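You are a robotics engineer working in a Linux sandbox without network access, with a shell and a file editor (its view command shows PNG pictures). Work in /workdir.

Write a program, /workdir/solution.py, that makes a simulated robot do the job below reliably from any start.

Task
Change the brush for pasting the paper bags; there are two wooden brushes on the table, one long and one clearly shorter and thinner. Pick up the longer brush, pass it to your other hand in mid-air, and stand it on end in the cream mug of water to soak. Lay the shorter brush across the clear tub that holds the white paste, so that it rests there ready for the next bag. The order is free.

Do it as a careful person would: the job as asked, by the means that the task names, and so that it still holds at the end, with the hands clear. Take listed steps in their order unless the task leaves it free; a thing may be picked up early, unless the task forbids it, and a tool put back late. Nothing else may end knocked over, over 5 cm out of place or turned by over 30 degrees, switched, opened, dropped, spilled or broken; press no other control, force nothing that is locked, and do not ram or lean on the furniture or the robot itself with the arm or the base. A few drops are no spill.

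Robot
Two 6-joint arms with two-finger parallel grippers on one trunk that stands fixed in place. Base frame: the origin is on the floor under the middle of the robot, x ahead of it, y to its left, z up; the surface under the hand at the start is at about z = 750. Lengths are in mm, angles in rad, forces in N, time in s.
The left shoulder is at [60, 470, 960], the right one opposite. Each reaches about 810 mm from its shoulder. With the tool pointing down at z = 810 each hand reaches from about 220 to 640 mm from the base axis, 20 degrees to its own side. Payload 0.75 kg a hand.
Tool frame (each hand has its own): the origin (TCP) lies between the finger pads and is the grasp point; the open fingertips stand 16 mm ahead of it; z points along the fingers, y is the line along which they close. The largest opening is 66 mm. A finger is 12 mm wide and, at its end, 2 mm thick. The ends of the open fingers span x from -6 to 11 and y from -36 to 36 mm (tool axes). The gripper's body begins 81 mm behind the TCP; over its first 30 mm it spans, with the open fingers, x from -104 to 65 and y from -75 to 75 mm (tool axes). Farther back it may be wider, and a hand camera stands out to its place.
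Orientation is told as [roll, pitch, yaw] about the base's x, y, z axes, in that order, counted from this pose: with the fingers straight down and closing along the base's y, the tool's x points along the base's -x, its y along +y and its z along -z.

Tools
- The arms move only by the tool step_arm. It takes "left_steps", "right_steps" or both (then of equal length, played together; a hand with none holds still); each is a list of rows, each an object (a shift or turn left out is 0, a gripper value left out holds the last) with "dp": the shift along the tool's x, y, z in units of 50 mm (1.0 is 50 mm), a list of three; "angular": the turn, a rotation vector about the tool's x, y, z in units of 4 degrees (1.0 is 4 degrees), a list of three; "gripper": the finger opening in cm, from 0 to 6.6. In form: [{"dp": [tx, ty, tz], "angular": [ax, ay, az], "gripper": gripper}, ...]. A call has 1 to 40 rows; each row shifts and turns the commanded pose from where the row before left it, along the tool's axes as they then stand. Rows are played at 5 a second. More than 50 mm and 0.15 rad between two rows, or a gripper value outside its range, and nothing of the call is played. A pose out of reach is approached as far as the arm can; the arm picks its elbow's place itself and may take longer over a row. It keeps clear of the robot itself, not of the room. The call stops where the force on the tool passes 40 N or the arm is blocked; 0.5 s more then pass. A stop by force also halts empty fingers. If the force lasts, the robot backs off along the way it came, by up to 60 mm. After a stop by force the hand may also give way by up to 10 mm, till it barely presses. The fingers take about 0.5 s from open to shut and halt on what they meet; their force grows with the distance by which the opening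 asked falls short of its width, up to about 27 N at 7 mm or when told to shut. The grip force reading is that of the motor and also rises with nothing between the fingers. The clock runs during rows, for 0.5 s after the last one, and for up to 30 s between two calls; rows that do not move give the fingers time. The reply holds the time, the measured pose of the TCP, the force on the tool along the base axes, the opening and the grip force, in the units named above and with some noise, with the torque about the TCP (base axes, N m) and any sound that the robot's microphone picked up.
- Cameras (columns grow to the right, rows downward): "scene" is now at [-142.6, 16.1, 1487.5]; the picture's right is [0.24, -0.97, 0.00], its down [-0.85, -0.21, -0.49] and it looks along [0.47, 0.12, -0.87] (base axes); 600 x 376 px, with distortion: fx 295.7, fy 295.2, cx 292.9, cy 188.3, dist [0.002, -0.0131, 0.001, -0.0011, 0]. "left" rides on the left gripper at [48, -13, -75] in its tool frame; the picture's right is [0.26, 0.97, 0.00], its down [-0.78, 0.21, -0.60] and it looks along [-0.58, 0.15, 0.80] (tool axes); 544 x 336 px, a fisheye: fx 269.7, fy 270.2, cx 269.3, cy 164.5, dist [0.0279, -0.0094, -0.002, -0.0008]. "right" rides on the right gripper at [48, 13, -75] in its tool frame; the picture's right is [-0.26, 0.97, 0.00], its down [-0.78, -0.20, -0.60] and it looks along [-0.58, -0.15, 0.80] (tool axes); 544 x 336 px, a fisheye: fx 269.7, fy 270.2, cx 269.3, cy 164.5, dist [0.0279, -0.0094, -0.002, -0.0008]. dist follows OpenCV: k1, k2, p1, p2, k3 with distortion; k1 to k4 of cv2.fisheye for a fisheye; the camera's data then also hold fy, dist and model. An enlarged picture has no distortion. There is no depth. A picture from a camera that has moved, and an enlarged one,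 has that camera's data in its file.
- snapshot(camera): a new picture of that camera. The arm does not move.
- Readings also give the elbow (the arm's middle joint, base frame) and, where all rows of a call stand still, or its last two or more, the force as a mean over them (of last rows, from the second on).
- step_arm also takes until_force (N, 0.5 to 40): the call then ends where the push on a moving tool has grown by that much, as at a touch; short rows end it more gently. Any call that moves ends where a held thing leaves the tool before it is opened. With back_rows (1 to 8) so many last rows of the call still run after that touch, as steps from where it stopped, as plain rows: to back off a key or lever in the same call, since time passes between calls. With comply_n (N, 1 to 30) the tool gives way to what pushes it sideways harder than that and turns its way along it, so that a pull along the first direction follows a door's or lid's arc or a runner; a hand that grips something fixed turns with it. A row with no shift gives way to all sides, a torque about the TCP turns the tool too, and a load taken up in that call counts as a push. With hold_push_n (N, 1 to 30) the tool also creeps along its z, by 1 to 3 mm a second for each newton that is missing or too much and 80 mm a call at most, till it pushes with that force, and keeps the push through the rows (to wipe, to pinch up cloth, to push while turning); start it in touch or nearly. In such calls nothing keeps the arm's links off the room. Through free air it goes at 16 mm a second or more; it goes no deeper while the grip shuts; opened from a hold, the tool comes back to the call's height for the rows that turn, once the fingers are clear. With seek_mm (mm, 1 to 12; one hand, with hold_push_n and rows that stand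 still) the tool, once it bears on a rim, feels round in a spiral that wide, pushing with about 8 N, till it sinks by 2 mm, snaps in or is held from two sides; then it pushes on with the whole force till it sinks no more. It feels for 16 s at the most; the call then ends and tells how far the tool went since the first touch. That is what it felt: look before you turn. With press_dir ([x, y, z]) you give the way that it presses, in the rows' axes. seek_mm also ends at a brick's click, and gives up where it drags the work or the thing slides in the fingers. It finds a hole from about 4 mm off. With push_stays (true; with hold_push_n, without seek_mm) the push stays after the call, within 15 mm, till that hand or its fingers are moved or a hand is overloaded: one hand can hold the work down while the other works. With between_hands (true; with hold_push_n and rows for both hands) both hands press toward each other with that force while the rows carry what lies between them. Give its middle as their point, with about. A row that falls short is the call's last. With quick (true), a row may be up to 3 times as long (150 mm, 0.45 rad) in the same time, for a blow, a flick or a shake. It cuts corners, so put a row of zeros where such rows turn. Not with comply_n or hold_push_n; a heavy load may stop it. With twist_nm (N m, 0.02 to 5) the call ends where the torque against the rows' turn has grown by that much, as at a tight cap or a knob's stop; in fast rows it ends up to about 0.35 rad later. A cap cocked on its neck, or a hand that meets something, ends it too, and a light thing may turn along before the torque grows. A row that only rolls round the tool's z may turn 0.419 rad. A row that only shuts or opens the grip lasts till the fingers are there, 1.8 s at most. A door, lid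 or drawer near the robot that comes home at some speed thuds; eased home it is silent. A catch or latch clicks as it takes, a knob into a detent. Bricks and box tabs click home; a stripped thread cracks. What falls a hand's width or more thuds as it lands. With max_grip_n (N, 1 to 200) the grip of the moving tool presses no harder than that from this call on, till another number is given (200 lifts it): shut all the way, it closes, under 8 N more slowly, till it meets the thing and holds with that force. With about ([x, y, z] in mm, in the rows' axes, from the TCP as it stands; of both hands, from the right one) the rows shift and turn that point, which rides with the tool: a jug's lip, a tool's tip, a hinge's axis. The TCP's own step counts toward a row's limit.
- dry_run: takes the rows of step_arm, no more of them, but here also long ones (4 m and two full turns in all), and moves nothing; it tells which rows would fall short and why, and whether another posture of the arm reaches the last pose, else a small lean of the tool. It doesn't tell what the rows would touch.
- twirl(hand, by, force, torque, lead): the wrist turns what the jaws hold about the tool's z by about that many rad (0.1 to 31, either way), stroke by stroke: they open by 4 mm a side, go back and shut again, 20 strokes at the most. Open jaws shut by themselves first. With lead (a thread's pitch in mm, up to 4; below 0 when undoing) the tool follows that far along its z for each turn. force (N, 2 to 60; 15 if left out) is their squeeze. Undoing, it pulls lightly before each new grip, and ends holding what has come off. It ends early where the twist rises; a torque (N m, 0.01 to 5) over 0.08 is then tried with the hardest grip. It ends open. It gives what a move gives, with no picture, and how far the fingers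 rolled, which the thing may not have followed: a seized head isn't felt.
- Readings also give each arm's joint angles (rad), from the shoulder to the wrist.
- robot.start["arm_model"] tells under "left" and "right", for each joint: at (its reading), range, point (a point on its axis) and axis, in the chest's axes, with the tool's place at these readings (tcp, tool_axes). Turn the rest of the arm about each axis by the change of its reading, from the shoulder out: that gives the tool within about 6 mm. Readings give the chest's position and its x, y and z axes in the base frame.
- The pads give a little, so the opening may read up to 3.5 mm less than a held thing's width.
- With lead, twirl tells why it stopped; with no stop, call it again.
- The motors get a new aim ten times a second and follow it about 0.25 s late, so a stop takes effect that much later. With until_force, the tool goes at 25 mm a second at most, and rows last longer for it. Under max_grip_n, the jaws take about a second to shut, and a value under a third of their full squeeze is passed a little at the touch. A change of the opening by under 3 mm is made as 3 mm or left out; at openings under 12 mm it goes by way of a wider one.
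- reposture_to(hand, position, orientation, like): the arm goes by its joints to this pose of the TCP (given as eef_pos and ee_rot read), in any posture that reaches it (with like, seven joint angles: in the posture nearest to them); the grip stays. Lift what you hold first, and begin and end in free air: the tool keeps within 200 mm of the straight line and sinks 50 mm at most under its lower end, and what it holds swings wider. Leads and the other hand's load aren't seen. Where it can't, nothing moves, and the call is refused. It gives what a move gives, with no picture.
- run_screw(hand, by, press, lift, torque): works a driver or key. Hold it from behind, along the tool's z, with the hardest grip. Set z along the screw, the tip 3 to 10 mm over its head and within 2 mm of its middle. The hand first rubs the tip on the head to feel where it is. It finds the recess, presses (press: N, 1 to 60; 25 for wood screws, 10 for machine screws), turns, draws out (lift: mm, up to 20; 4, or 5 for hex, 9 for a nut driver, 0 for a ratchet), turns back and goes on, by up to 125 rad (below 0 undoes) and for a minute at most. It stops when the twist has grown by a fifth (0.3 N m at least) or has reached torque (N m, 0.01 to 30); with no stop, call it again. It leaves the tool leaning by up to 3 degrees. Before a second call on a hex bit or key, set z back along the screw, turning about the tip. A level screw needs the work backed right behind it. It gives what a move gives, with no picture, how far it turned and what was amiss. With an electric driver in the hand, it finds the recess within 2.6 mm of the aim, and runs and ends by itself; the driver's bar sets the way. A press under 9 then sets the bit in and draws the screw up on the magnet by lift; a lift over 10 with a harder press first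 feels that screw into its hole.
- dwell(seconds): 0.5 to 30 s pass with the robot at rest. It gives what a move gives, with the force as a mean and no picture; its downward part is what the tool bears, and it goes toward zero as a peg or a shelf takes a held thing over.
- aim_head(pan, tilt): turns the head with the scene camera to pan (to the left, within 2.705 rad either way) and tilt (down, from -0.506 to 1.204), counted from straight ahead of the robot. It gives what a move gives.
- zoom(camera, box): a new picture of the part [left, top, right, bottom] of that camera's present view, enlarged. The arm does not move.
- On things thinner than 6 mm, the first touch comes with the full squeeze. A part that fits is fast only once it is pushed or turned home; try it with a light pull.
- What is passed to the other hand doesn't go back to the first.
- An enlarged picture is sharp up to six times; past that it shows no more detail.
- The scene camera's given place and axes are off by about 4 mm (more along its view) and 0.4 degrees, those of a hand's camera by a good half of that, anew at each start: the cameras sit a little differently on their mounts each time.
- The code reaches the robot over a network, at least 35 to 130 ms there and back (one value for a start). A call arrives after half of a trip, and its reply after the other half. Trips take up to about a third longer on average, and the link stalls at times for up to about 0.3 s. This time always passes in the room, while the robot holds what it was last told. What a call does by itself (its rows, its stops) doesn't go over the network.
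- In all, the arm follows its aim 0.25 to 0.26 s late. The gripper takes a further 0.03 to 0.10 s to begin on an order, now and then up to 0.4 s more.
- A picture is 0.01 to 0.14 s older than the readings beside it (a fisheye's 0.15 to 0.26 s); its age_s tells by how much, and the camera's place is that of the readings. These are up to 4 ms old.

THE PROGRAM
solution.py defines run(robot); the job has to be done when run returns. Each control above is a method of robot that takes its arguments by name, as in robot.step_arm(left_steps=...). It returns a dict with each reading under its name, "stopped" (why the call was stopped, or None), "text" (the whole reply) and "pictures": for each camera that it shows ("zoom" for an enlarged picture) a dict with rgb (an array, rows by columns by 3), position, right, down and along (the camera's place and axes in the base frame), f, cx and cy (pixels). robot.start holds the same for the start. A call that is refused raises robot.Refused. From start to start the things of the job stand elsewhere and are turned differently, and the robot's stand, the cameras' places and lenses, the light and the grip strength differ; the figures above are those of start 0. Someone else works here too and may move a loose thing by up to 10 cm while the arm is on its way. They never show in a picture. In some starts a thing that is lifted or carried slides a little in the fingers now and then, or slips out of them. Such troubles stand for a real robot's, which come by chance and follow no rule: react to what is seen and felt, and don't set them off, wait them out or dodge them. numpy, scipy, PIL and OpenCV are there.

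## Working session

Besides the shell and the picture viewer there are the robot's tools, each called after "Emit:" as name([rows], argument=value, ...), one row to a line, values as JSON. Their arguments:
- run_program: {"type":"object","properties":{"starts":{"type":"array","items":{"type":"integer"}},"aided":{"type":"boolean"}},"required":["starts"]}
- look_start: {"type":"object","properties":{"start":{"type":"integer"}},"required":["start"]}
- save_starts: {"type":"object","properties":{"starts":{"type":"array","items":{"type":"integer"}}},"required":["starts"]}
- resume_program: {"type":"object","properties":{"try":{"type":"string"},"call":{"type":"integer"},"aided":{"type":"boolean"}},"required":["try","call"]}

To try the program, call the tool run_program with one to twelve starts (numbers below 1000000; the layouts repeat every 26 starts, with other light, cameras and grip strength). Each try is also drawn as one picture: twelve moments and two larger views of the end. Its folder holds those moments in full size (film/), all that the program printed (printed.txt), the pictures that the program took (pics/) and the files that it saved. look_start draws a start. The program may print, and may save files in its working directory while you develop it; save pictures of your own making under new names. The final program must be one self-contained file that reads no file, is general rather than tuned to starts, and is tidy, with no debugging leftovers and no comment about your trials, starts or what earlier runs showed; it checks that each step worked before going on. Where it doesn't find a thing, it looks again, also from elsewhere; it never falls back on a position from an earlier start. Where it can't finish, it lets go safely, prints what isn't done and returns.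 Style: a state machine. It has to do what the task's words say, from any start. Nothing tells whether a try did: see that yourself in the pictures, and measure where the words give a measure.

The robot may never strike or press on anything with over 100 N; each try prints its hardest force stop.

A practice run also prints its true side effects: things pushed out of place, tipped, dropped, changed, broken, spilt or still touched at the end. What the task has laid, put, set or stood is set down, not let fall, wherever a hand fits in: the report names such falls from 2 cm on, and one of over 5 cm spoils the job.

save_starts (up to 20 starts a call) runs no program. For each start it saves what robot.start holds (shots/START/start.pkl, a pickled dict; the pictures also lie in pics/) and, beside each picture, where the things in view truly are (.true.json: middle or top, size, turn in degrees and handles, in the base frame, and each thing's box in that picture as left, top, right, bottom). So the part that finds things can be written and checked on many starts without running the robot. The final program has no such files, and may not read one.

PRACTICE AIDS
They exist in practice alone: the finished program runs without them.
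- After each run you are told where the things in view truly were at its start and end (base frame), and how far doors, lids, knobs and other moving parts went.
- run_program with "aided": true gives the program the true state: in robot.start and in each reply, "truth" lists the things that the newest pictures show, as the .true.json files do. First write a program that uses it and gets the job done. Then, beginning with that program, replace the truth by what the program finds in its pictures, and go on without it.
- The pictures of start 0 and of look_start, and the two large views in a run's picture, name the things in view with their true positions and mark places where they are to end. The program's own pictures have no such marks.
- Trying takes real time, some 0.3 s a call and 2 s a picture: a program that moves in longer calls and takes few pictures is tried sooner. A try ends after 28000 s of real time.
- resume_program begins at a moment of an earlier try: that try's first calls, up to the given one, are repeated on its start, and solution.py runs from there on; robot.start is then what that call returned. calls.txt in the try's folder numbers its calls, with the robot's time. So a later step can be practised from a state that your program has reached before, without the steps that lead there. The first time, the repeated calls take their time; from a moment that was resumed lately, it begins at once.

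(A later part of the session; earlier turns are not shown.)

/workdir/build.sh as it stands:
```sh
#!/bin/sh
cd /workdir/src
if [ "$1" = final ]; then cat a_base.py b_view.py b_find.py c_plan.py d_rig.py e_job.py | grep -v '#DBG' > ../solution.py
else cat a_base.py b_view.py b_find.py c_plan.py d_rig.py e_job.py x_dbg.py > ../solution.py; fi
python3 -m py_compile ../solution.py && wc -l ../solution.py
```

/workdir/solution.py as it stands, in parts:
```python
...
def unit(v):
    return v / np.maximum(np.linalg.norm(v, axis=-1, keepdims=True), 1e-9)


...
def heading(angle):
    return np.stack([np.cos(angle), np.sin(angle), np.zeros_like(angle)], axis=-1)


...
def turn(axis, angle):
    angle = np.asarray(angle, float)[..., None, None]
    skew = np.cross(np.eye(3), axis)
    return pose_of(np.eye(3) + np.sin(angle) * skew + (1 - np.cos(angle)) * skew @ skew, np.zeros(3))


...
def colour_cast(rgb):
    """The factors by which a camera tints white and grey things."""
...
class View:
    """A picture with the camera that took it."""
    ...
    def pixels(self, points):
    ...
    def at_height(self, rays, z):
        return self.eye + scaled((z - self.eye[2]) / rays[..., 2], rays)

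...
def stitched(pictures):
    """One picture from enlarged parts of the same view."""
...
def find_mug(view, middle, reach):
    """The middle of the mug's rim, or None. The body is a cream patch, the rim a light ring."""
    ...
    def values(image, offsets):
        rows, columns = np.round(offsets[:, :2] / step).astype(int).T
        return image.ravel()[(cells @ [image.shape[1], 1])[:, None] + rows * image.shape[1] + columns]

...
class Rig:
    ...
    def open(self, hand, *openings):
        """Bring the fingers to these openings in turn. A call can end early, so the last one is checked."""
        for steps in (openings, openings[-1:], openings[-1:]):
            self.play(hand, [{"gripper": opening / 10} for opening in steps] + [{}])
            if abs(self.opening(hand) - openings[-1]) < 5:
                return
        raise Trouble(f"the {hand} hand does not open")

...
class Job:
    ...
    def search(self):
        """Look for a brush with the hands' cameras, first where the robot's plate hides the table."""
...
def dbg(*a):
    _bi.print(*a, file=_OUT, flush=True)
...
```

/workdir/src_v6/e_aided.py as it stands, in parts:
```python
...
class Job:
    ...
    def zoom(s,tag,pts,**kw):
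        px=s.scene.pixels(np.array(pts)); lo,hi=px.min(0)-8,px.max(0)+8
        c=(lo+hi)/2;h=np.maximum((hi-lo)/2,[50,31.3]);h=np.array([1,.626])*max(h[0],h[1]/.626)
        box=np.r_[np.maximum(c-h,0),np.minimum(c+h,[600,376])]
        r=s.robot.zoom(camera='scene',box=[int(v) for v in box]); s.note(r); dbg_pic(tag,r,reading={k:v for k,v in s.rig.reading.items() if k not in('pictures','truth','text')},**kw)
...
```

Emit:
run_program(starts=[1030,1023], aided=true)

```text
start 1030: the program ran to its end; ended at 150 s after 88 calls; force stops 0; side effects: none; picture: runs/041_start1030/film.png
truly, at the start (base frame, mm): paste brush middle [414.0, 63.0, 811.0], turned 64.0 degrees; mug middle [463.0, -185.0, 797.0], turned 163.0 degrees; narrow brush middle [260.0, -83.0, 755.0], turned 72.0 degrees; paste tub middle [429.0, 64.0, 778.0], turned -81.0 degrees; starch paste middle [424.0, 77.0, 769.0]; bone folder middle [442.0, -289.0, 753.0], turned -18.0 degrees; half-made paper bag middle [368.0, 358.0, 754.0]; card mat middle [375.0, 362.0, 750.0], its own corners [[238.0, 591.0, 750.0], [226.0, 138.0, 750.0], [509.0, 151.0, 750.0], [525.0, 568.0, 750.0]], 100% lying open; cardboard former middle [453.0, 359.0, 753.0], turned -90.0 degrees; paper sheet under the former middle [366.0, 392.0, 751.0], its own corners [[213.0, 618.0, 750.0], [224.0, 149.0, 751.0], [519.0, 189.0, 751.0], [508.0, 610.0, 750.0]], 100% lying open
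truly, at the end (base frame, mm): paste brush middle [508.0, -250.0, 903.0], turned 118.0 degrees; mug middle [463.0, -185.0, 797.0], turned 163.0 degrees; narrow brush middle [408.0, 52.0, 810.0], turned 36.0 degrees; paste tub middle [429.0, 64.0, 778.0], turned -81.0 degrees; paper sheet under the former middle [366.0, 392.0, 751.0], its own corners [[213.0, 618.0, 750.0], [224.0, 149.0, 751.0], [519.0, 189.0, 751.0], [508.0, 610.0, 750.0]], 100% lying open; half-made paper bag middle [368.0, 358.0, 754.0]; card mat middle [375.0, 362.0, 750.0], its own corners [[238.0, 591.0, 750.0], [226.0, 138.0, 750.0], [509.0, 151.0, 750.0], [525.0, 568.0, 750.0]], 100% lying open; cardboard former middle [453.0, 359.0, 753.0], turned -90.0 degrees; bone folder middle [442.0, -289.0, 753.0], turned -18.0 degrees; paper bag middle [475.0, 711.0, 752.0]; paper bag middle [500.0, 750.0, 782.0]; paper bag middle [478.0, 758.0, 775.0]; paper bag middle [479.0, 753.0, 771.0]; paper bag middle [492.0, 755.0, 778.0]; paper bag middle [478.0, 750.0, 768.0]; paper bag middle [473.0, 749.0, 764.0]
Done.

start 1023: the program ran to its end; ended at 173 s after 107 calls; force stops 0; side effects: none; picture: runs/041_start1023/film.png
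truly, at the start (base frame, mm): paste brush middle [408.0, -178.0, 811.0], turned 19.0 degrees; mug middle [258.0, -360.0, 797.0], turned -135.0 degrees; narrow brush middle [257.0, -181.0, 755.0], turned 50.0 degrees; paste tub middle [419.0, -187.0, 778.0], turned -126.0 degrees; bone folder middle [179.0, -446.0, 753.0], turned -63.0 degrees; spare blank middle [456.0, -509.0, 752.0], its own corners [[516.0, -268.0, 752.0], [213.0, -559.0, 752.0], [397.0, -750.0, 752.0], [700.0, -459.0, 752.0]], 100% lying open; spare blank middle [458.0, -505.0, 751.0], its own corners [[516.0, -264.0, 751.0], [215.0, -557.0, 751.0], [400.0, -747.0, 751.0], [701.0, -454.0, 751.0]], 100% lying open; spare blank middle [458.0, -508.0, 750.0], its own corners [[519.0, -267.0, 750.0], [215.0, -557.0, 750.0], [398.0, -749.0, 751.0], [702.0, -459.0, 750.0]], 100% lying open; spare blank middle [464.0, -503.0, 751.0], its own corners [[516.0, -261.0, 751.0], [223.0, -561.0, 751.0], [412.0, -746.0, 751.0], [706.0, -446.0, 751.0]], 100% lying open; spare blank middle [458.0, -514.0, 750.0], its own corners [[506.0, -271.0, 750.0], [217.0, -575.0, 750.0], [410.0, -758.0, 750.0], [699.0, -453.0, 750.0]], 100% lying open; spare blank middle [468.0, -507.0, 751.0], its own corners [[518.0, -264.0, 751.0], [226.0, -566.0, 751.0], [417.0, -750.0, 751.0], [709.0, -448.0, 751.0]], 100% lying open
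truly, at the end (base frame, mm): paste brush middle [334.0, -335.0, 900.0], turned -175.0 degrees; mug middle [258.0, -360.0, 797.0], turned -135.0 degrees; narrow brush middle [412.0, -180.0, 810.0], turned -36.0 degrees; paste tub middle [419.0, -187.0, 778.0], turned -126.0 degrees; spare blank middle [456.0, -509.0, 752.0], its own corners [[516.0, -268.0, 752.0], [213.0, -559.0, 752.0], [397.0, -750.0, 752.0], [700.0, -459.0, 752.0]], 100% lying open; spare blank middle [458.0, -505.0, 751.0], its own corners [[516.0, -264.0, 751.0], [215.0, -557.0, 751.0], [400.0, -747.0, 751.0], [701.0, -454.0, 751.0]], 100% lying open; spare blank middle [458.0, -508.0, 750.0], its own corners [[519.0, -267.0, 750.0], [215.0, -557.0, 750.0], [398.0, -749.0, 751.0], [702.0, -459.0, 750.0]], 100% lying open; spare blank middle [458.0, -514.0, 750.0], its own corners [[506.0, -271.0, 750.0], [217.0, -575.0, 750.0], [410.0, -758.0, 750.0], [699.0, -453.0, 750.0]], 100% lying open; spare blank middle [464.0, -503.0, 751.0], its own corners [[516.0, -261.0, 751.0], [223.0, -561.0, 751.0], [412.0, -746.0, 751.0], [706.0, -446.0, 751.0]], 100% lying open; spare blank middle [468.0, -507.0, 751.0], its own corners [[518.0, -264.0, 751.0], [226.0, -566.0, 751.0], [417.0, -750.0, 751.0], [709.0, -448.0, 751.0]], 100% lying open; bone folder middle [179.0, -446.0, 753.0], turned -63.0 degrees; starch paste middle [425.0, -179.0, 770.0]
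pick_long: the left arm finds no free way
Done.
```

```bash
cd /workdir && sed -n '/STATE pick_narrow/,/STATE lay_narrow/p' runs/041_start1030/dbg.txt | cut -c1-210; echo ======; sed -n '1,/STATE pass_on/p' runs/041_start1023/dbg.txt | cut -c1-230
```

```text
STATE pick_narrow t103 cpu9
  plan left cost 1.6+1.6 s 135 z [-0.1 -0.2 -1. ]
      t108 l n2 p[ 341.4  474.  1077.9] q[  3 -15 102  -2  93   3] F[ 0  0 -1] w37.8 g0.1 
      t112 l n20 p[266.8 -44.  843.6] q[ -65   41   71  -11   59 -132] F[-9 19  2] w37.8 g0.1 
      t114 l n5 p[267.2 -56.9 828.3] q[ -65   43   69  -12   57 -131] F[-8 17  3] w37.8 g0.0 
    pic#21 left
    measure n34 whole[0 1] misfit 11.6 bias 0.01 d [4.9 4.  1.8] a [ 3.1 -5. ]
  standoff 65.0 error [-6.1 -2.9  0.1] moved [ 5.3  3.4 -1.8]
      t116 l n6 p[268.8 -60.4 791.3] q[ -65   48   69  -13   53 -127] F[-8 16  4] w37.8 g0.0 
    pic#22 left
    measure n30 whole[0 1] misfit 20.7 bias 0.08 d [-1.1 -0.7  1.1] a [ 0.5 -3.8]
  standoff 28.0 error [0.3 0.3 1.6] moved [ 4.8  3.8 -2.8]
      t118 l n2 p[269.3 -62.1 792. ] q[ -65   48   68  -13   53 -127] F[-10  21   2] w26.1 g0.1 
      t119 l n6 p[266.8 -65.  763.7] q[ -65   51   67  -13   51 -126] F[-9 20  5] w26.1 g0.1 
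      t121 l n4 p[266.4 -65.8 762.3] q[ -65   51   67  -13   51 -126] F[-8 21  7] w26.1 g1.0 
      t122 l n4 p[266.7 -66.4 762.3] q[ -65   52   67  -13   51 -126] F[-9 24 11] w26.5 g1.5 
    pic#23 left
    measure n32 whole[0 1] misfit 9.3 bias 0.16 d [-2.3 -0.2  0.1] a [ 0.3 -1. ]
  standoff 0 error [ 1.6  0.3 -0. ] moved [ 4.6  3.9 -2.9]
      t124 l n2 p[265.3 -68.8 762.2] q[ -66   52   67  -13   51 -126] F[-8 20  9] w8.6 g25.4 
      t127 l n12 p[266.9 -56.  832.7] q[ -65   44   67  -12   60 -128] F[  6 -14  -6] w8.6 g26.1 
STATE lay_narrow t127 cpu11
======
STATE survey t0 cpu1
      t2 r n6 p[ 339.6 -470.6 1083.7] q[  0 -15 102   0  93   0] F[0 2 6] w66.0 g0.0 
      t4 l n5 p[ 342.4  470.4 1077.8] q[  0 -14 102   0  92   0] F[14 -1  5] w66.0 g0.1 
  PASTE ([425.0, -175.0, 769.0], 794.0)
    pic#0 zoom
    pic#1 zoom
    pic#2 zoom
    pic#3 zoom
    mug share 0.89 ring 1.00
    tub score 0.89 paste 1.00 7413
    standing score 0.00 towards 102 veer 0 lean 34
    handle 0 long brush n96 whole[1 1] tufts[0.4 0. ] misfit 45.0 bias -0.03 mid[ 352.  -194.6  811. ] yaw-161.6 el0.0
    handle 0 long brush n96 whole[1 1] tufts[0.  0.4] misfit 16.5 bias -0.20 mid[ 409.9 -175.4  811. ] yaw18.4 el0.0
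    handle 1 narrow brush n39 whole[1 0] tufts[1.  0.1] misfit 40.3 bias 0.41 mid[ 217.5 -230.1  755. ] yaw-130.0 el0.0
    handle 1 narrow brush n39 whole[0 1] tufts[0.1 1. ] misfit 9.7 bias -0.24 mid[ 258.  -181.8  755. ] yaw50.0 el0.0
  mug [ 272.9 -343.7  845. ] 2 TRUE [258.0, -360.0, 797.0] yaw-135.0 foot750.0
  tub [ 421.2 -183.3  806. ] 54 TRUE [419.0, -187.0, 778.0] yaw-126.0 foot750.0
  long mid[ 409.9 -175.4  811. ] yaw18.4 el0.0 TRUE [408.0, -178.0, 811.0] yaw19.0 el1 foot805.0
  narrow mid[ 258.  -181.8  755. ] yaw50.0 el0.0 TRUE [257.0, -181.0, 755.0] yaw50.0 el1 foot749.0
STATE pick_long t4 cpu3
  plan left cost 10.6+0.0 s 45 z [ 0.  -0.9 -0.5]
      t10 l n2 p[ 340.6  470.2 1077.5] q[  0 -15 102   0  93   0] F[7 2 0] w38.0 g0.0 
      t15 l n23 p[ 292.8 -141.5  846.2] q[ -62   45   82 -101   23   18] F[-6 15  6] w38.0 g0.0 
      t17 l n5 p[ 289.7 -162.   838.6] q[ -64   49   77 -101   22   16] F[-6 17  7] w38.0 g0.0 
    pic#4 left
    measure n83 whole[0 0] misfit 17.5 bias -0.15 d [7.8 6.7 6.1] a [-3.8 -4.9]
  standoff 65.0 error [-8.9 -8.1  3.6] moved [10.1 -5.7  2.7]
      t19 l n5 p[ 297.4 -169.6  843.1] q[-63  50  73 -95  22   6] F[-9 17  7] w38.0 g0.0 
    pic#5 left
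    measure n78 whole[0 0] misfit 13.4 bias -0.24 d [ 0.8 -1.   6.3] a [ 0.7 -4.2]
  standoff 65.0 error [-5.5  1.4  4.6] moved [12.9 -9.9 -1.3]
  TROUBLE replan mid[ 414.6 -166.3  813.9] yaw27.8 el1.9
      t21 l n5 p[ 299.7 -152.2  826.4] q[-62  50  77 -99  23  10] F[  9 -19 -11] w38.0 g0.0 
STATE pick_long t21 cpu5
  plan left cost 18.5+0.0 s 45 z [ 0.1 -0.8 -0.6]
      t23 l n2 p[ 299.7 -151.9  826.8] q[-62  50  77 -99  23  10] F[  7 -15  -9] w38.0 g0.1 
  TROUBLE the left arm finds no free way
STATE recover t23 cpu6
STATE survey t23 cpu6
      t28 l n23 p[ 346.   474.  1079.5] q[  3 -14 101  -3  93   3] F[13  0  6] w38.0 g0.1 
    pic#6 zoom
    pic#7 zoom
    pic#8 zoom
    pic#9 zoom
    mug share 0.87 ring 1.00
    tub score 0.89 paste 1.00 6708
    standing score 0.00 towards 99 veer 0 lean 34
    handle 0 long brush n97 whole[1 1] tufts[0.4 0. ] misfit 45.2 bias -0.04 mid[ 351.6 -195.2  811. ] yaw-161.0 el0.0
    handle 0 long brush n97 whole[1 1] tufts[0.  0.4] misfit 16.6 bias -0.22 mid[ 409.3 -175.4  811. ] yaw19.0 el0.0
    handle 1 narrow brush n39 whole[1 0] tufts[1.  0.1] misfit 41.3 bias 0.40 mid[ 217.4 -230.2  755. ] yaw-130.0 el0.0
    handle 1 narrow brush n39 whole[0 1] tufts[0.1 1. ] misfit 9.5 bias -0.23 mid[ 257.9 -181.9  755. ] yaw50.0 el0.0
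  mug [ 272.9 -343.7  845. ] 2 TRUE [258.0, -360.0, 797.0] yaw-135.0 foot750.0
  tub [ 421.2 -183.3  806. ] 54 TRUE [419.0, -187.0, 778.0] yaw-126.0 foot750.0
  long mid[ 409.3 -175.4  811. ] yaw19.0 el0.0 TRUE [408.0, -178.0, 811.0] yaw19.0 el1 foot805.0
  narrow mid[ 257.9 -181.9  755. ] yaw50.0 el0.0 TRUE [257.0, -181.0, 755.0] yaw50.0 el1 foot749.0
STATE pick_long t28 cpu8
  plan left cost 13.0+0.3 s 55 z [ 0.5 -0.6 -0.6]
      t35 l n2 p[ 344.4  475.3 1079.3] q[  3 -14 102  -3  93   3] F[8 0 2] w38.0 g0.0 
      t41 l n26 p[ 263.1 -157.1  849.1] q[ -79   46   75   67   24 -160] F[-3 18  5] w38.0 g0.2 
      t42 l n5 p[ 267.6 -174.9  846.9] q[ -78   49   70   64   23 -156] F[-5 19  6] w38.0 g0.0 
    pic#10 left
    measure n95 whole[0 1] misfit 20.3 bias -0.06 d [ 1.3 -5.4 -0.3] a [-3.3 -0.6]
  standoff 65.0 error [-3.8  5.   1.6] moved [ 0.1  3.8 -4.1]
      t44 l n6 p[ 286.7 -196.   819.5] q[ -76   57   59   58   22 -153] F[-5 21  8] w38.0 g0.0 
      t46 l n4 p[ 289.4 -194.5  819.2] q[ -76   57   59   57   23 -152] F[-4 17  4] w38.0 g0.1 
    pic#11 left
    measure n94 whole[0 1] misfit 13.9 bias -0.14 d [ 2.1  1.5 -2.1] a [-0.1  1.1]
  standoff 28.0 error [-0.2 -2.5 -3.1] moved [-0.   4.6 -1.6]
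      t48 l n5 p[ 302.3 -211.9  809. ] q[ -75   63   49   50   24 -144] F[-5 26  8] w38.0 g0.1 
    pic#12 left
    measure n96 whole[0 0] misfit 24.3 bias -0.30 d [ 4.3  0.9 -0.8] a [-0.2  1.4]
  standoff 0 error [-0.4  1.2  0.5] moved [-0.   4.8 -0.3]
      t49 l n2 p[ 303.1 -212.4  809.2] q[ -75   63   49   49   24 -143] F[-5 25  8] w5.9 g22.2 
      t52 l n11 p[ 285.8 -184.6  865.1] q[ -77   51   63   51   26 -145] F[  6 -24  -9] w5.9 g22.1 
STATE pass_on t52 cpu10
```

```bash
cd /workdir && ./build.sh final && md5sum solution.py solution_final_v1.py
```

```text
1575 ../solution.py
8119a825323e4ed4e1f202cc31d4b842  solution.py
8119a825323e4ed4e1f202cc31d4b842  solution_final_v1.py
```

Emit:
run_program(starts=[1032,1033,1034,1035,1036,1037,1038,1039], aided=false)

```text
start 1032: the program ran to its end; ended at 174 s after 101 calls; force stops 0; side effects: none; picture: runs/042_start1032/film.png
truly, at the start (base frame, mm): paste brush middle [464.0, 113.0, 811.0], turned 64.0 degrees; mug middle [521.0, -126.0, 797.0], turned -82.0 degrees; narrow brush middle [334.0, -91.0, 755.0], turned 160.0 degrees; paste tub middle [479.0, 114.0, 778.0], turned -81.0 degrees; bone folder middle [492.0, -239.0, 753.0], turned -18.0 degrees; starch paste middle [474.0, 127.0, 769.0]; half-made paper bag middle [418.0, 408.0, 754.0]; card mat middle [425.0, 412.0, 750.0], its own corners [[288.0, 641.0, 750.0], [276.0, 188.0, 750.0], [559.0, 201.0, 750.0], [575.0, 618.0, 750.0]], 100% lying open
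truly, at the end (base frame, mm): paste brush middle [581.0, -117.0, 899.0], turned 167.0 degrees; mug middle [521.0, -126.0, 797.0], turned -82.0 degrees; narrow brush middle [478.0, 115.0, 810.0], turned 179.0 degrees; paste tub middle [479.0, 114.0, 778.0], turned -81.0 degrees; paper sheet under the former middle [416.0, 442.0, 751.0], its own corners [[263.0, 668.0, 750.0], [274.0, 199.0, 751.0], [569.0, 239.0, 751.0], [558.0, 660.0, 750.0]], 100% lying open; half-made paper bag middle [418.0, 408.0, 754.0]; card mat middle [425.0, 412.0, 750.0], its own corners [[288.0, 641.0, 750.0], [276.0, 188.0, 750.0], [559.0, 201.0, 750.0], [575.0, 618.0, 750.0]], 100% lying open; cardboard former middle [503.0, 409.0, 753.0], turned -90.0 degrees; bone folder middle [492.0, -239.0, 753.0], turned -18.0 degrees
pick_narrow: the narrow brush is no longer where it was
Done.

start 1033: the program ran to its end; ended at 163 s after 104 calls; force stops 0; side effects: none; picture: runs/042_start1033/film.png
truly, at the start (base frame, mm): paste brush middle [364.0, 163.0, 811.0], turned 64.0 degrees; mug middle [379.0, -80.0, 797.0], turned -177.0 degrees; narrow brush middle [216.0, -20.0, 755.0], turned -78.0 degrees; paste tub middle [379.0, 163.0, 778.0], turned -81.0 degrees; bone folder middle [392.0, -189.0, 753.0], turned -18.0 degrees; starch paste middle [374.0, 177.0, 769.0]; spare blank middle [631.0, -34.0, 751.0], its own corners [[501.0, 178.0, 751.0], [496.0, -242.0, 751.0], [761.0, -245.0, 751.0], [766.0, 175.0, 751.0]], 100% lying open; spare blank middle [633.0, -38.0, 752.0], its own corners [[505.0, 175.0, 752.0], [496.0, -245.0, 752.0], [761.0, -250.0, 752.0], [770.0, 170.0, 752.0]], 100% lying open; spare blank middle [633.0, -35.0, 750.0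], its own corners [[506.0, 178.0, 750.0], [496.0, -242.0, 750.0], [761.0, -249.0, 751.0], [771.0, 171.0, 750.0]], 100% lying open; spare blank middle [634.0, -28.0, 751.0], its own corners [[499.0, 181.0, 751.0], [504.0, -239.0, 751.0], [769.0, -237.0, 751.0], [764.0, 183.0, 751.0]], 100% lying open; spare blank middle [637.0, -40.0, 750.0], its own corners [[500.0, 166.0, 750.0], [510.0, -253.0, 750.0], [775.0, -246.0, 750.0], [764.0, 173.0, 750.0]], 100% lying open; spare blank middle [639.0, -28.0, 751.0], its own corners [[503.0, 180.0, 751.0], [510.0, -240.0, 751.0], [775.0, -236.0, 751.0], [768.0, 184.0, 751.0]], 100% lying open
truly, at the end (base frame, mm): paste brush middle [442.0, -126.0, 904.0], turned 129.0 degrees; mug middle [379.0, -80.0, 797.0], turned -177.0 degrees; narrow brush middle [365.0, 166.0, 810.0], turned 10.0 degrees; paste tub middle [379.0, 164.0, 778.0], turned -81.0 degrees; half-made paper bag middle [318.0, 458.0, 754.0]; card mat middle [325.0, 462.0, 750.0], its own corners [[188.0, 691.0, 750.0], [176.0, 238.0, 750.0], [459.0, 251.0, 750.0], [475.0, 668.0, 750.0]], 100% lying open; paper sheet under the former middle [316.0, 492.0, 751.0], its own corners [[163.0, 718.0, 750.0], [174.0, 249.0, 751.0], [469.0, 289.0, 751.0], [458.0, 710.0, 750.0]], 100% lying open; cardboard former middle [403.0, 459.0, 753.0], turned -90.0 degrees; starch paste middle [379.0, 171.0, 770.0]; bone folder middle [392.0, -189.0, 753.0], turned -18.0 degrees
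Done.

start 1034: the program ran to its end; ended at 174 s after 107 calls; force stops 0; side effects: none; picture: runs/042_start1034/film.png
truly, at the start (base frame, mm): paste brush middle [414.0, 163.0, 811.0], turned 64.0 degrees; mug middle [391.0, -78.0, 797.0], turned -31.0 degrees; narrow brush middle [249.0, 42.0, 755.0], turned 105.0 degrees; paste tub middle [429.0, 164.0, 778.0], turned -81.0 degrees; starch paste middle [424.0, 177.0, 769.0]; bone folder middle [442.0, -189.0, 753.0], turned -18.0 degrees; half-made paper bag middle [368.0, 458.0, 754.0]; card mat middle [375.0, 462.0, 750.0], its own corners [[238.0, 691.0, 750.0], [226.0, 238.0, 750.0], [509.0, 251.0, 750.0], [525.0, 668.0, 750.0]], 100% lying open; cardboard former middle [453.0, 459.0, 753.0], turned -90.0 degrees; paper sheet under the former middle [366.0, 492.0, 751.0], its own corners [[213.0, 718.0, 750.0], [224.0, 249.0, 751.0], [519.0, 289.0, 751.0], [508.0, 710.0, 750.0]], 100% lying open
truly, at the end (base frame, mm): paste brush middle [436.0, -97.0, 902.0], turned 157.0 degrees; mug middle [391.0, -78.0, 797.0], turned -31.0 degrees; narrow brush middle [416.0, 157.0, 810.0], turned 9.0 degrees; paste tub middle [429.0, 164.0, 778.0], turned -81.0 degrees; half-made paper bag middle [368.0, 458.0, 754.0]; paper sheet under the former middle [366.0, 492.0, 751.0], its own corners [[213.0, 718.0, 750.0], [224.0, 249.0, 751.0], [519.0, 289.0, 751.0], [508.0, 710.0, 750.0]], 100% lying open; card mat middle [375.0, 462.0, 750.0], its own corners [[238.0, 691.0, 750.0], [226.0, 238.0, 750.0], [509.0, 251.0, 750.0], [525.0, 668.0, 750.0]], 100% lying open; cardboard former middle [453.0, 459.0, 753.0], turned -90.0 degrees; starch paste middle [425.0, 176.0, 769.0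]
pick_narrow: the narrow brush is no longer where it was
Done.

start 1035: the program ran to its end; ended at 147 s after 90 calls; force stops 0; side effects: none; picture: runs/042_start1035/film.png
truly, at the start (base frame, mm): paste brush middle [414.0, 163.0, 811.0], turned 64.0 degrees; mug middle [475.0, -87.0, 797.0], turned -176.0 degrees; narrow brush middle [243.0, 82.0, 755.0], turned 109.0 degrees; paste tub middle [429.0, 164.0, 778.0], turned -81.0 degrees; bone folder middle [442.0, -189.0, 753.0], turned -18.0 degrees; starch paste middle [424.0, 177.0, 769.0]; half-made paper bag middle [368.0, 458.0, 754.0]; card mat middle [375.0, 462.0, 750.0], its own corners [[238.0, 691.0, 750.0], [226.0, 238.0, 750.0], [509.0, 251.0, 750.0], [525.0, 668.0, 750.0]], 100% lying open; cardboard former middle [453.0, 459.0, 753.0], turned -90.0 degrees; paper sheet under the former middle [366.0, 492.0, 751.0], its own corners [[213.0, 718.0, 750.0], [224.0, 249.0, 751.0], [519.0, 289.0, 751.0], [508.0, 710.0, 750.0]], 100% lying open; spare blank middle [681.0, -34.0, 751.0], its own corners [[551.0, 178.0, 751.0], [546.0, -242.0, 751.0], [811.0, -245.0, 751.0], [816.0, 175.0, 751.0]], 100% lying open; spare blank middle [683.0, -37.0, 752.0], its own corners [[555.0, 175.0, 752.0], [546.0, -245.0, 752.0], [811.0, -250.0, 752.0], [820.0, 170.0, 752.0]], 100% lying open; spare blank middle [684.0, -28.0, 751.0], its own corners [[549.0, 181.0, 751.0], [554.0, -239.0, 751.0], [819.0, -236.0, 751.0], [814.0, 184.0, 751.0]], 100% lying open; spare blank middle [687.0, -40.0, 750.0], its own corners [[550.0, 167.0, 750.0], [561.0, -253.0, 750.0], [825.0, -246.0, 750.0], [814.0, 174.0, 750.0]], 100% lying open; spare blank middle [689.0, -28.0, 751.0], its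 own corners [[553.0, 180.0, 751.0], [560.0, -240.0, 751.0], [825.0, -235.0, 751.0], [818.0, 185.0, 751.0]], 100% lying open
truly, at the end (base frame, mm): paste brush middle [556.0, -105.0, 902.0], turned 162.0 degrees; mug middle [475.0, -87.0, 797.0], turned -176.0 degrees; narrow brush middle [415.0, 160.0, 810.0], turned 10.0 degrees; paste tub middle [429.0, 164.0, 778.0], turned -81.0 degrees; half-made paper bag middle [368.0, 458.0, 754.0]; paper sheet under the former middle [366.0, 492.0, 751.0], its own corners [[213.0, 718.0, 750.0], [224.0, 249.0, 751.0], [519.0, 289.0, 751.0], [508.0, 710.0, 750.0]], 100% lying open; card mat middle [375.0, 462.0, 750.0], its own corners [[238.0, 691.0, 750.0], [226.0, 238.0, 750.0], [509.0, 251.0, 750.0], [525.0, 668.0, 750.0]], 100% lying open; cardboard former middle [453.0, 459.0, 753.0], turned -90.0 degrees; starch paste middle [429.0, 171.0, 770.0]; bone folder middle [442.0, -189.0, 753.0], turned -18.0 degrees
Done.

start 1036: the program ran to its end; ended at 154 s after 97 calls; force stops 0; side effects: none; picture: runs/042_start1036/film.png
truly, at the start (base frame, mm): paste brush middle [414.0, 63.0, 811.0], turned 64.0 degrees; mug middle [433.0, -177.0, 797.0], turned -99.0 degrees; narrow brush middle [275.0, -44.0, 755.0], turned -81.0 degrees; paste tub middle [429.0, 64.0, 778.0], turned -81.0 degrees; bone folder middle [442.0, -289.0, 753.0], turned -18.0 degrees; starch paste middle [424.0, 77.0, 769.0]; half-made paper bag middle [368.0, 358.0, 754.0]; card mat middle [375.0, 362.0, 750.0], its own corners [[238.0, 591.0, 750.0], [226.0, 138.0, 750.0], [509.0, 151.0, 750.0], [525.0, 568.0, 750.0]], 100% lying open
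truly, at the end (base frame, mm): paste brush middle [487.0, -198.0, 902.0], turned 140.0 degrees; mug middle [433.0, -177.0, 797.0], turned -99.0 degrees; narrow brush middle [416.0, 54.0, 810.0], turned 19.0 degrees; paste tub middle [429.0, 64.0, 778.0], turned -81.0 degrees; paper sheet under the former middle [366.0, 392.0, 751.0], its own corners [[213.0, 618.0, 750.0], [224.0, 149.0, 751.0], [519.0, 189.0, 751.0], [508.0, 610.0, 750.0]], 100% lying open; half-made paper bag middle [368.0, 358.0, 754.0]; card mat middle [375.0, 362.0, 750.0], its own corners [[238.0, 591.0, 750.0], [226.0, 138.0, 750.0], [509.0, 151.0, 750.0], [525.0, 568.0, 750.0]], 100% lying open; cardboard former middle [453.0, 359.0, 753.0], turned -90.0 degrees; bone folder middle [442.0, -289.0, 753.0], turned -18.0 degrees; paper bag middle [475.0, 711.0, 752.0]; paper bag middle [500.0, 750.0, 782.0]; paper bag middle [478.0, 758.0, 775.0]; paper bag middle [479.0, 753.0, 771.0]; paper bag middle [492.0, 755.0, 778.0]; paper bag middle [478.0, 750.0, 768.0]; paper bag middle [473.0, 749.0, 764.0]
Done.

start 1037: the program ran to its end; ended at 147 s after 89 calls; force stops 0; side effects: none; picture: runs/042_start1037/film.png
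truly, at the start (base frame, mm): paste brush middle [414.0, 63.0, 811.0], turned 64.0 degrees; mug middle [420.0, -186.0, 797.0], turned 16.0 degrees; narrow brush middle [269.0, -97.0, 755.0], turned -79.0 degrees; paste tub middle [429.0, 64.0, 778.0], turned -81.0 degrees; starch paste middle [424.0, 77.0, 769.0]; bone folder middle [442.0, -289.0, 753.0], turned -18.0 degrees; half-made paper bag middle [368.0, 358.0, 754.0]; card mat middle [375.0, 362.0, 750.0], its own corners [[238.0, 591.0, 750.0], [226.0, 138.0, 750.0], [509.0, 151.0, 750.0], [525.0, 568.0, 750.0]], 100% lying open; cardboard former middle [453.0, 359.0, 753.0], turned -90.0 degrees; paper sheet under the former middle [366.0, 392.0, 751.0], its own corners [[213.0, 618.0, 750.0], [224.0, 149.0, 751.0], [519.0, 189.0, 751.0], [508.0, 610.0, 750.0]], 100% lying open
truly, at the end (base frame, mm): paste brush middle [456.0, -226.0, 899.0], turned 144.0 degrees; mug middle [420.0, -186.0, 797.0], turned 16.0 degrees; narrow brush middle [425.0, 57.0, 810.0], turned 9.0 degrees; paste tub middle [429.0, 64.0, 778.0], turned -81.0 degrees; paper sheet under the former middle [366.0, 392.0, 751.0], its own corners [[213.0, 618.0, 750.0], [224.0, 149.0, 751.0], [519.0, 189.0, 751.0], [508.0, 610.0, 750.0]], 100% lying open; half-made paper bag middle [368.0, 358.0, 754.0]; card mat middle [375.0, 362.0, 750.0], its own corners [[238.0, 591.0, 750.0], [226.0, 138.0, 750.0], [509.0, 151.0, 750.0], [525.0, 568.0, 750.0]], 100% lying open; cardboard former middle [453.0, 359.0, 753.0], turned -90.0 degrees; bone folder middle [442.0, -289.0, 753.0], turned -18.0 degrees; paper bag middle [475.0, 711.0, 752.0]; paper bag middle [500.0, 750.0, 782.0]; paper bag middle [478.0, 758.0, 775.0]; paper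 bag middle [479.0, 753.0, 771.0]; paper bag middle [492.0, 755.0, 778.0]; paper bag middle [478.0, 750.0, 768.0]; paper bag middle [473.0, 749.0, 764.0]
Done.

start 1038: the program ran to its end; ended at 166 s after 105 calls; force stops 0; side effects: none; picture: runs/042_start1038/film.png
truly, at the start (base frame, mm): paste brush middle [614.0, 163.0, 811.0], turned 64.0 degrees; mug middle [639.0, -74.0, 797.0], turned 169.0 degrees; narrow brush middle [463.0, -25.0, 755.0], turned 58.0 degrees; paste tub middle [629.0, 164.0, 778.0], turned -81.0 degrees; starch paste middle [624.0, 177.0, 769.0]
truly, at the end (base frame, mm): paste brush middle [514.0, -100.0, 756.0], turned 58.0 degrees; mug middle [639.0, -74.0, 797.0], turned 169.0 degrees; narrow brush middle [463.0, -25.0, 755.0], turned 58.0 degrees; paste tub middle [629.0, 164.0, 778.0], turned -81.0 degrees; paper sheet under the former middle [566.0, 492.0, 751.0], its own corners [[413.0, 718.0, 750.0], [424.0, 249.0, 751.0], [719.0, 289.0, 751.0], [708.0, 710.0, 750.0]], 100% lying open; half-made paper bag middle [568.0, 458.0, 754.0]; card mat middle [575.0, 462.0, 750.0], its own corners [[438.0, 691.0, 750.0], [426.0, 238.0, 750.0], [709.0, 251.0, 750.0], [725.0, 668.0, 750.0]], 100% lying open
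stand_long: the mug is no longer where it was
stand_long: the mug is no longer where it was
stand_long: the mug is no longer where it was
stand_long: the mug is no longer where it was
stand_long: the mug is no longer where it was
stand_long: the mug is no longer where it was
Not done: the long brush is not seen standing in the mug; the narrow brush is not seen lying across the tub

start 1039: the program ran to its end; ended at 160 s after 102 calls; force stops 0; side effects: none; picture: runs/042_start1039/film.png
truly, at the start (base frame, mm): paste brush middle [414.0, 163.0, 811.0], turned 64.0 degrees; mug middle [461.0, -67.0, 797.0], turned -17.0 degrees; narrow brush middle [250.0, 41.0, 755.0], turned -89.0 degrees; paste tub middle [429.0, 163.0, 778.0], turned -81.0 degrees; bone folder middle [442.0, -189.0, 753.0], turned -18.0 degrees; starch paste middle [424.0, 177.0, 769.0]; spare blank middle [681.0, -34.0, 751.0], its own corners [[551.0, 178.0, 751.0], [546.0, -242.0, 751.0], [811.0, -245.0, 751.0], [816.0, 175.0, 751.0]], 100% lying open; spare blank middle [683.0, -38.0, 752.0], its own corners [[555.0, 175.0, 752.0], [546.0, -245.0, 752.0], [811.0, -250.0, 752.0], [820.0, 170.0, 752.0]], 100% lying open; spare blank middle [683.0, -35.0, 750.0], its own corners [[556.0, 178.0, 750.0], [546.0, -242.0, 750.0], [811.0, -249.0, 751.0], [821.0, 171.0, 750.0]], 100% lying open; spare blank middle [684.0, -28.0, 751.0], its own corners [[549.0, 181.0, 751.0], [554.0, -239.0, 751.0], [819.0, -237.0, 751.0], [814.0, 183.0, 751.0]], 100% lying open; spare blank middle [687.0, -40.0, 750.0], its own corners [[550.0, 166.0, 750.0], [560.0, -253.0, 750.0], [825.0, -247.0, 750.0], [814.0, 173.0, 750.0]], 100% lying open; spare blank middle [689.0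, -28.0, 751.0], its own corners [[553.0, 180.0, 751.0], [560.0, -240.0, 751.0], [825.0, -236.0, 751.0], [818.0, 184.0, 751.0]], 100% lying open
truly, at the end (base frame, mm): paste brush middle [505.0, -84.0, 898.0], turned 158.0 degrees; mug middle [461.0, -67.0, 797.0], turned -17.0 degrees; narrow brush middle [413.0, 168.0, 810.0], turned -1.0 degrees; paste tub middle [429.0, 164.0, 778.0], turned -81.0 degrees; half-made paper bag middle [368.0, 458.0, 754.0]; paper sheet under the former middle [366.0, 492.0, 751.0], its own corners [[213.0, 718.0, 750.0], [224.0, 249.0, 751.0], [519.0, 289.0, 751.0], [508.0, 710.0, 750.0]], 100% lying open; card mat middle [375.0, 462.0, 750.0], its own corners [[238.0, 691.0, 750.0], [226.0, 238.0, 750.0], [509.0, 251.0, 750.0], [525.0, 668.0, 750.0]], 100% lying open; cardboard former middle [453.0, 459.0, 753.0], turned -90.0 degrees; starch paste middle [429.0, 171.0, 770.0]
Done.
```

```bash
cd /workdir && ls runs/042_start1038/pics | grep png | tr '\n' ' '; cat > dev/m1038.py <<'E'
import sys, glob, json, numpy as np
from PIL import Image, ImageDraw
sys.path.insert(0,'/workdir')
import solution as S
np.set_printoptions(precision=1,suppress=True)
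d='/workdir/runs/042_start1038/pics/'
def load(f):
    c=json.load(open(f[:-4]+'.json')); c['rgb']=np.array(Image.open(f).convert('RGB')); return c
cast=S.colour_cast(load(d+'000_scene.png')['rgb']); print('cast',cast.round(3).tolist())
true=np.array([639,-74,845.])-19*S.heading(np.radians(169.)); print('true',true)
fs=sorted(glob.glob(d+'*zoom.png'))
v=S.View(S.stitched([load(f) for f in fs[:4]]),cast)
m0=S.find_mug(v,v.at_height(v.axes[2],750)+90*S.X,(320,520)); print('overview',m0)
tiles=[]
for f in fs[4:]:
    c=load(f); v=S.View(c,cast); m=S.find_mug(v,m0,110)
    print(f[-12:],np.array(c['position']),round(c['f']),m, None if m is None else m-true)
    if abs(c['position'][1])>40 and len(tiles)<4:
        im=Image.fromarray(c['rgb']); dr=ImageDraw.Draw(im)
        if m is not None:
            for p in v.pixels(m+35*S.ROUND): dr.point(tuple(p),fill=(255,0,0))
        tiles.append(im.resize((900,564),Image.LANCZOS))
M=Image.new('RGB',(1800,564))
for i,t in enumerate(tiles[:2]): M.paste(t,(900*i,0))
M.save('/workdir/dev/tmp.png')
E
python3 dev/m1038.py
```

```text
000_left.png 000_right.png 000_scene.png 005_zoom.png 006_zoom.png 007_zoom.png 008_zoom.png 014_left.png 020_left.png 023_left.png 030_zoom.png 033_zoom.png 038_right.png 040_right.png 043_right.png 052_zoom.png 054_zoom.png 057_zoom.png 058_zoom.png 059_zoom.png 060_zoom.png 064_zoom.png 066_zoom.png 069_zoom.png 070_zoom.png 071_zoom.png 072_zoom.png 076_zoom.png 078_zoom.png 080_zoom.png 081_zoom.png 082_zoom.png 083_zoom.png 087_zoom.png 089_zoom.png 092_zoom.png 093_zoom.png 094_zoom.png 095_zoom.png 101_zoom.png 103_zoom.png 105_zoom.png 106_zoom.png 107_zoom.png 108_zoom.png 112_zoom.png 114_zoom.png 118_zoom.png cast [1.032, 1.0, 0.899]
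true [657.7 -77.6 845. ]
overview [655.1 -80.2 845. ]
030_zoom.png [-120.7   -0.5 1516.1] 1121 [655.1 -82.7 845. ] [-2.6 -5.   0. ]
033_zoom.png [-120.9    3.  1515.8] 1161 [655.7 -82.6 845. ] [-2. -5.  0.]
052_zoom.png [-145.   -65.8 1527. ] 486 [643.1 -80.1 845. ] [-14.6  -2.5   0. ]
054_zoom.png [-131.7   49.9 1527. ] 547 [665.1 -82.9 845. ] [ 7.4 -5.3  0. ]
057_zoom.png [-133.5   -0.2 1495.4] 849 None None
058_zoom.png [-133.5   -0.2 1495.4] 854 None None
059_zoom.png [-133.5   -0.2 1495.4] 844 [655.  -80.1 845. ] [-2.7 -2.5  0. ]
060_zoom.png [-133.5   -0.2 1495.4] 849 None None
064_zoom.png [-144.9  -65.3 1526. ] 541 [642.9 -80.1 845. ] [-14.8  -2.5   0. ]
066_zoom.png [-132.2   50.1 1526. ] 655 [665.1 -82.6 845. ] [ 7.5 -5.   0. ]
069_zoom.png [-133.6   -0.2 1495.2] 849 None None
070_zoom.png [-133.6   -0.2 1495.2] 854 None None
071_zoom.png [-133.6   -0.2 1495.2] 844 [655.  -80.1 845. ] [-2.6 -2.5  0. ]
072_zoom.png [-133.6   -0.2 1495.2] 849 None None
076_zoom.png [-145.5  -66.3 1527. ] 497 [642.6 -79.9 845. ] [-15.   -2.3   0. ]
078_zoom.png [-131.2   49.2 1527. ] 593 [665.1 -82.9 845. ] [ 7.4 -5.2  0. ]
080_zoom.png [-133.6    0.  1495.2] 849 None None
081_zoom.png [-133.6    0.  1495.2] 854 None None
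082_zoom.png [-133.6    0.  1495.2] 844 [655.1 -80.2 845. ] [-2.6 -2.6  0. ]
083_zoom.png [-133.6    0.  1495.2] 849 None None
087_zoom.png [-143.8  -64.3 1526.2] 564 [643.1 -80.2 845. ] [-14.5  -2.5   0. ]
089_zoom.png [-132.9   51.3 1526.2] 640 [665.5 -82.5 845. ] [ 7.8 -4.9  0. ]
092_zoom.png [-133.5    0.  1495.4] 849 None None
093_zoom.png [-133.5    0.  1495.4] 854 None None
094_zoom.png [-133.5    0.  1495.4] 844 [655.1 -80.2 845. ] [-2.5 -2.6  0. ]
095_zoom.png [-133.5    0.  1495.4] 849 None None
101_zoom.png [-145.4  -66.3 1527.3] 488 [643.  -80.1 845. ] [-14.6  -2.5   0. ]
103_zoom.png [-131.2   49.3 1527.3] 577 [665. -83. 845.] [ 7.3 -5.3  0. ]
105_zoom.png [-133.6   -0.1 1495.2] 849 None None
106_zoom.png [-133.6   -0.1 1495.2] 854 None None
107_zoom.png [-133.6   -0.1 1495.2] 844 [655.1 -80.2 845. ] [-2.5 -2.5  0. ]
108_zoom.png [-133.6   -0.1 1495.2] 849 None None
112_zoom.png [-145.5  -66.7 1527.9] 469 [642.9 -80.2 845. ] [-14.7  -2.6   0. ]
114_zoom.png [-130.8   49.1 1527.9] 546 [665.1 -82.9 845. ] [ 7.5 -5.3  0. ]
118_zoom.png [-124.5    4.  1508.8] 595 [656.7 -81.7 845. ] [-0.9 -4.   0. ]
```

View /workdir/dev/tmp.png

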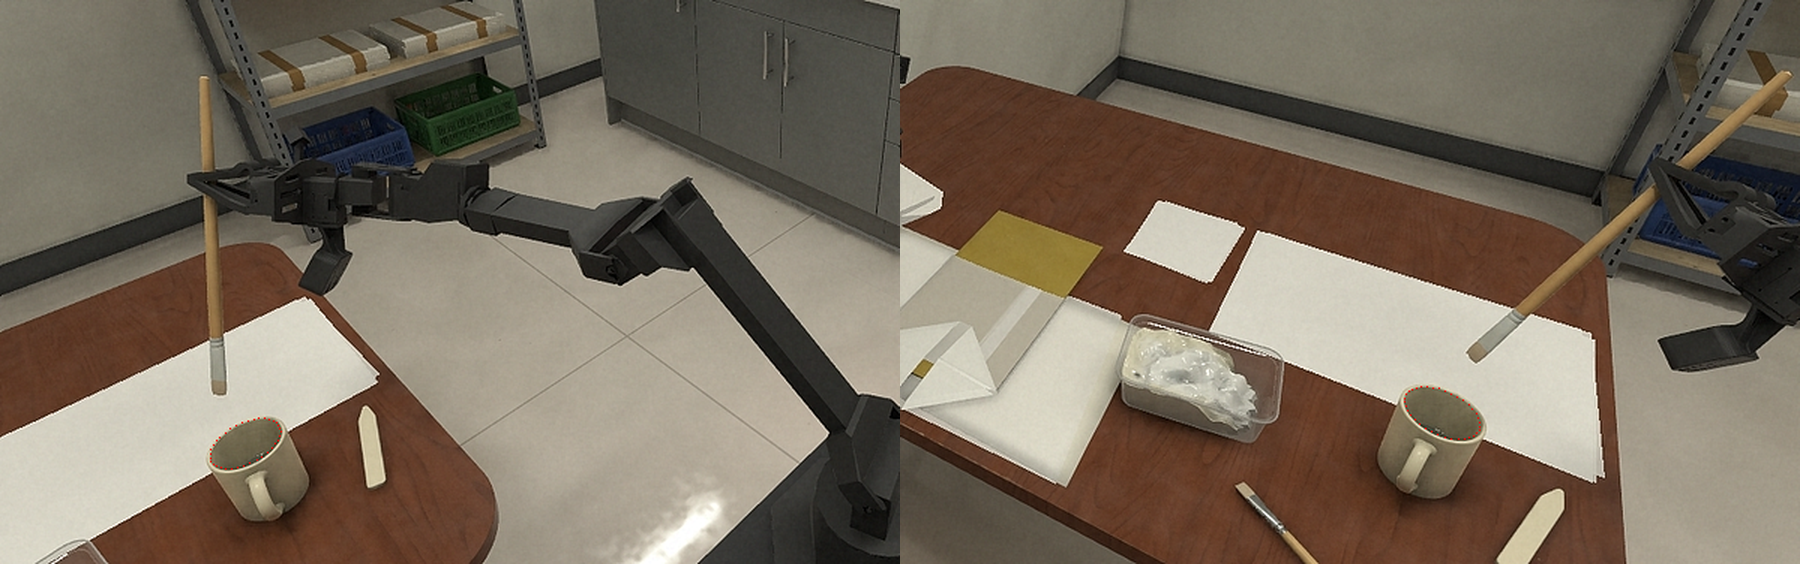

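```bash
cd /workdir && cat > dev/stereo_stats.py <<'E'
import sys, glob, json, os, numpy as np
from PIL import Image
from multiprocessing import Pool
from scipy.optimize import least_squares
sys.path.insert(0,'/workdir')
import solution as S
np.set_printoptions(precision=1,suppress=True,linewidth=200)
def meta(f): return json.load(open(f[:-4]+'.json'))
def load(f):
    c=meta(f); c['rgb']=np.array(Image.open(f).convert('RGB')); return c
def one(d):
    try:
        fs=sorted(glob.glob(d+'/pics/*zoom.png'))
        cast=S.colour_cast(load(d+'/pics/000_scene.png')['rgb'])
        v=S.View(S.stitched([load(f) for f in fs[:4]]),cast)
        m0=S.find_mug(v,v.at_height(v.axes[2],750)+90*S.X,(320,520))
        ys=[meta(f)['position'][1] for f in fs]
        for i in range(4,len(fs)-1):
            if ys[i+1]-ys[i]>80:
                cs=[load(f) for f in fs[i:i+2]]
                vs=[S.View(c,cast) for c in cs]; ms=[S.find_mug(v,m0,110) for v in vs]
                if any(m is None for m in ms): continue
                ray=S.unit((m0-S.NECK)*[1,1,0]); side=np.cross(S.Z,ray); diff=ms[1]-ms[0]
                # the roll about the head's line of sight that brings both together
                mean=(ms[0]+ms[1])/2
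                def res(r):
                    out=[]
                    for v,m in zip(vs,ms):
                        h=S.unit((v.eye-S.NECK)*[1,1,0]); s=mean-v.eye
                        tilt=np.arctan2(-s[2]-120,np.hypot(*s[:2])); ax=np.cos(tilt)*h-np.sin(tilt)*S.Z
                        out.append(v.at_height(S.turn(ax,r[0])[:3,:3]@(m-v.eye),845.))
                    return (out[1]-out[0])[:2]
                r=least_squares(res,[0.])
                return os.path.basename(d),np.linalg.norm((m0-S.NECK)[:2]),diff@ray,diff@side,np.linalg.norm(mean-m0),np.degrees(r.x[0]),np.linalg.norm(r.fun)
    except Exception as e: return None
ds={}
for d in sorted(glob.glob('/workdir/runs/*_start*')):
    if int(os.path.basename(d)[:3])>=15: ds[d.split('start')[-1]]=d
with Pool(os.cpu_count()) as p: R=[r for r in p.map(one,list(ds.values())) if r]
R.sort(key=lambda r:-abs(r[2]))
print(len(R),'starts; name, range, along, across, mean-overview, roll deg, rest')
for r in R[:10]: print(r[0],np.array(r[1:5]),round(r[5],2),round(r[6],1))
A=np.array([r[1:] for r in R])
for i,n in enumerate(['range','along','across','mean shift','roll','rest']): print(n,'mean %.2f sd %.2f maxabs %.2f'%(A[:,i].mean(),A[:,i].std(),np.abs(A[:,i]).max()))
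E
time python3 dev/stereo_stats.py
python3 - <<'E'
import glob,re,numpy as np
v=[]
for f in sorted(glob.glob('/workdir/runs/0[2-4]*/dbg.txt')):
    st=None
    for l in open(f):
        if l.startswith('STATE'): st=l.split()[1]
        m=re.search(r'standoff ([\d.]+) error .* moved \[(.*?)\]',l)
        if m: v.append((np.linalg.norm(np.array(m[2].split(),float)),st,f[14:-8]))
for st in ('pick_long','pass_on','pick_narrow'):
    best={}
    for a,s,f in v:
        if s==st: best[f]=max(best.get(f,0),a)
    a=np.array(list(best.values())); print(st,len(a),np.percentile(a,[50,90,97,100]).round(1),sorted([(round(x),k) for k,x in best.items()])[-5:])
E
```

```text
114 starts; name, range, along, across, mean-overview, roll deg, rest
042_start1038 [865.8  22.2  -0.7   1.7] 0.69 0.6
039_start1018 [618.2  15.3  -2.5   4. ] 0.76 2.7
037_start227 [611.1 -14.8   1.3   0.3] -0.74 1.3
025_start44 [740.2 -14.1   0.4   0.6] -0.55 0.3
024_start53 [627.6 -13.8  -6.2   5.2] -0.65 6.5
040_start1024 [673.5  13.5   7.6   2. ] 0.6 7.5
038_start234 [614.8  12.7   0.1   1.5] 0.63 0.0
040_start1031 [759.7  12.6   7.8   2.8] 0.47 7.8
038_start260 [609.3 -12.4   2.9   2.7] -0.62 2.8
035_start185 [662.5  12.4  -7.2   0.9] 0.56 7.2
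range mean 674.32 sd 74.87 maxabs 878.36
along mean 0.19 sd 6.91 maxabs 22.17
across mean -0.11 sd 5.69 maxabs 17.42
mean shift mean 1.71 sd 1.13 maxabs 5.64
roll mean 0.01 sd 0.31 maxabs 0.76
rest mean 4.44 sd 3.57 maxabs 17.49
pick_long 114 [ 7.4 14.3 19.1 31.8] [(19, '020_start37'), (19, '028_start180'), (19, '029_start113'), (25, '037_start217'), (32, '021_start24')]
pass_on 114 [13.5 27.  34.8 43.1] [(35, '020_start39'), (35, '024_start61'), (37, '038_start246'), (40, '031_start172'), (43, '026_start65')]
pick_narrow 112 [ 9.2 19.9 37.8 59.8] [(34, '026_start59'), (40, '021_start19'), (40, '024_start76'), (40, '037_start228'), (60, '020_start42')]
real	0m26.501s
user	0m49.376s
sys	0m1.909s
```

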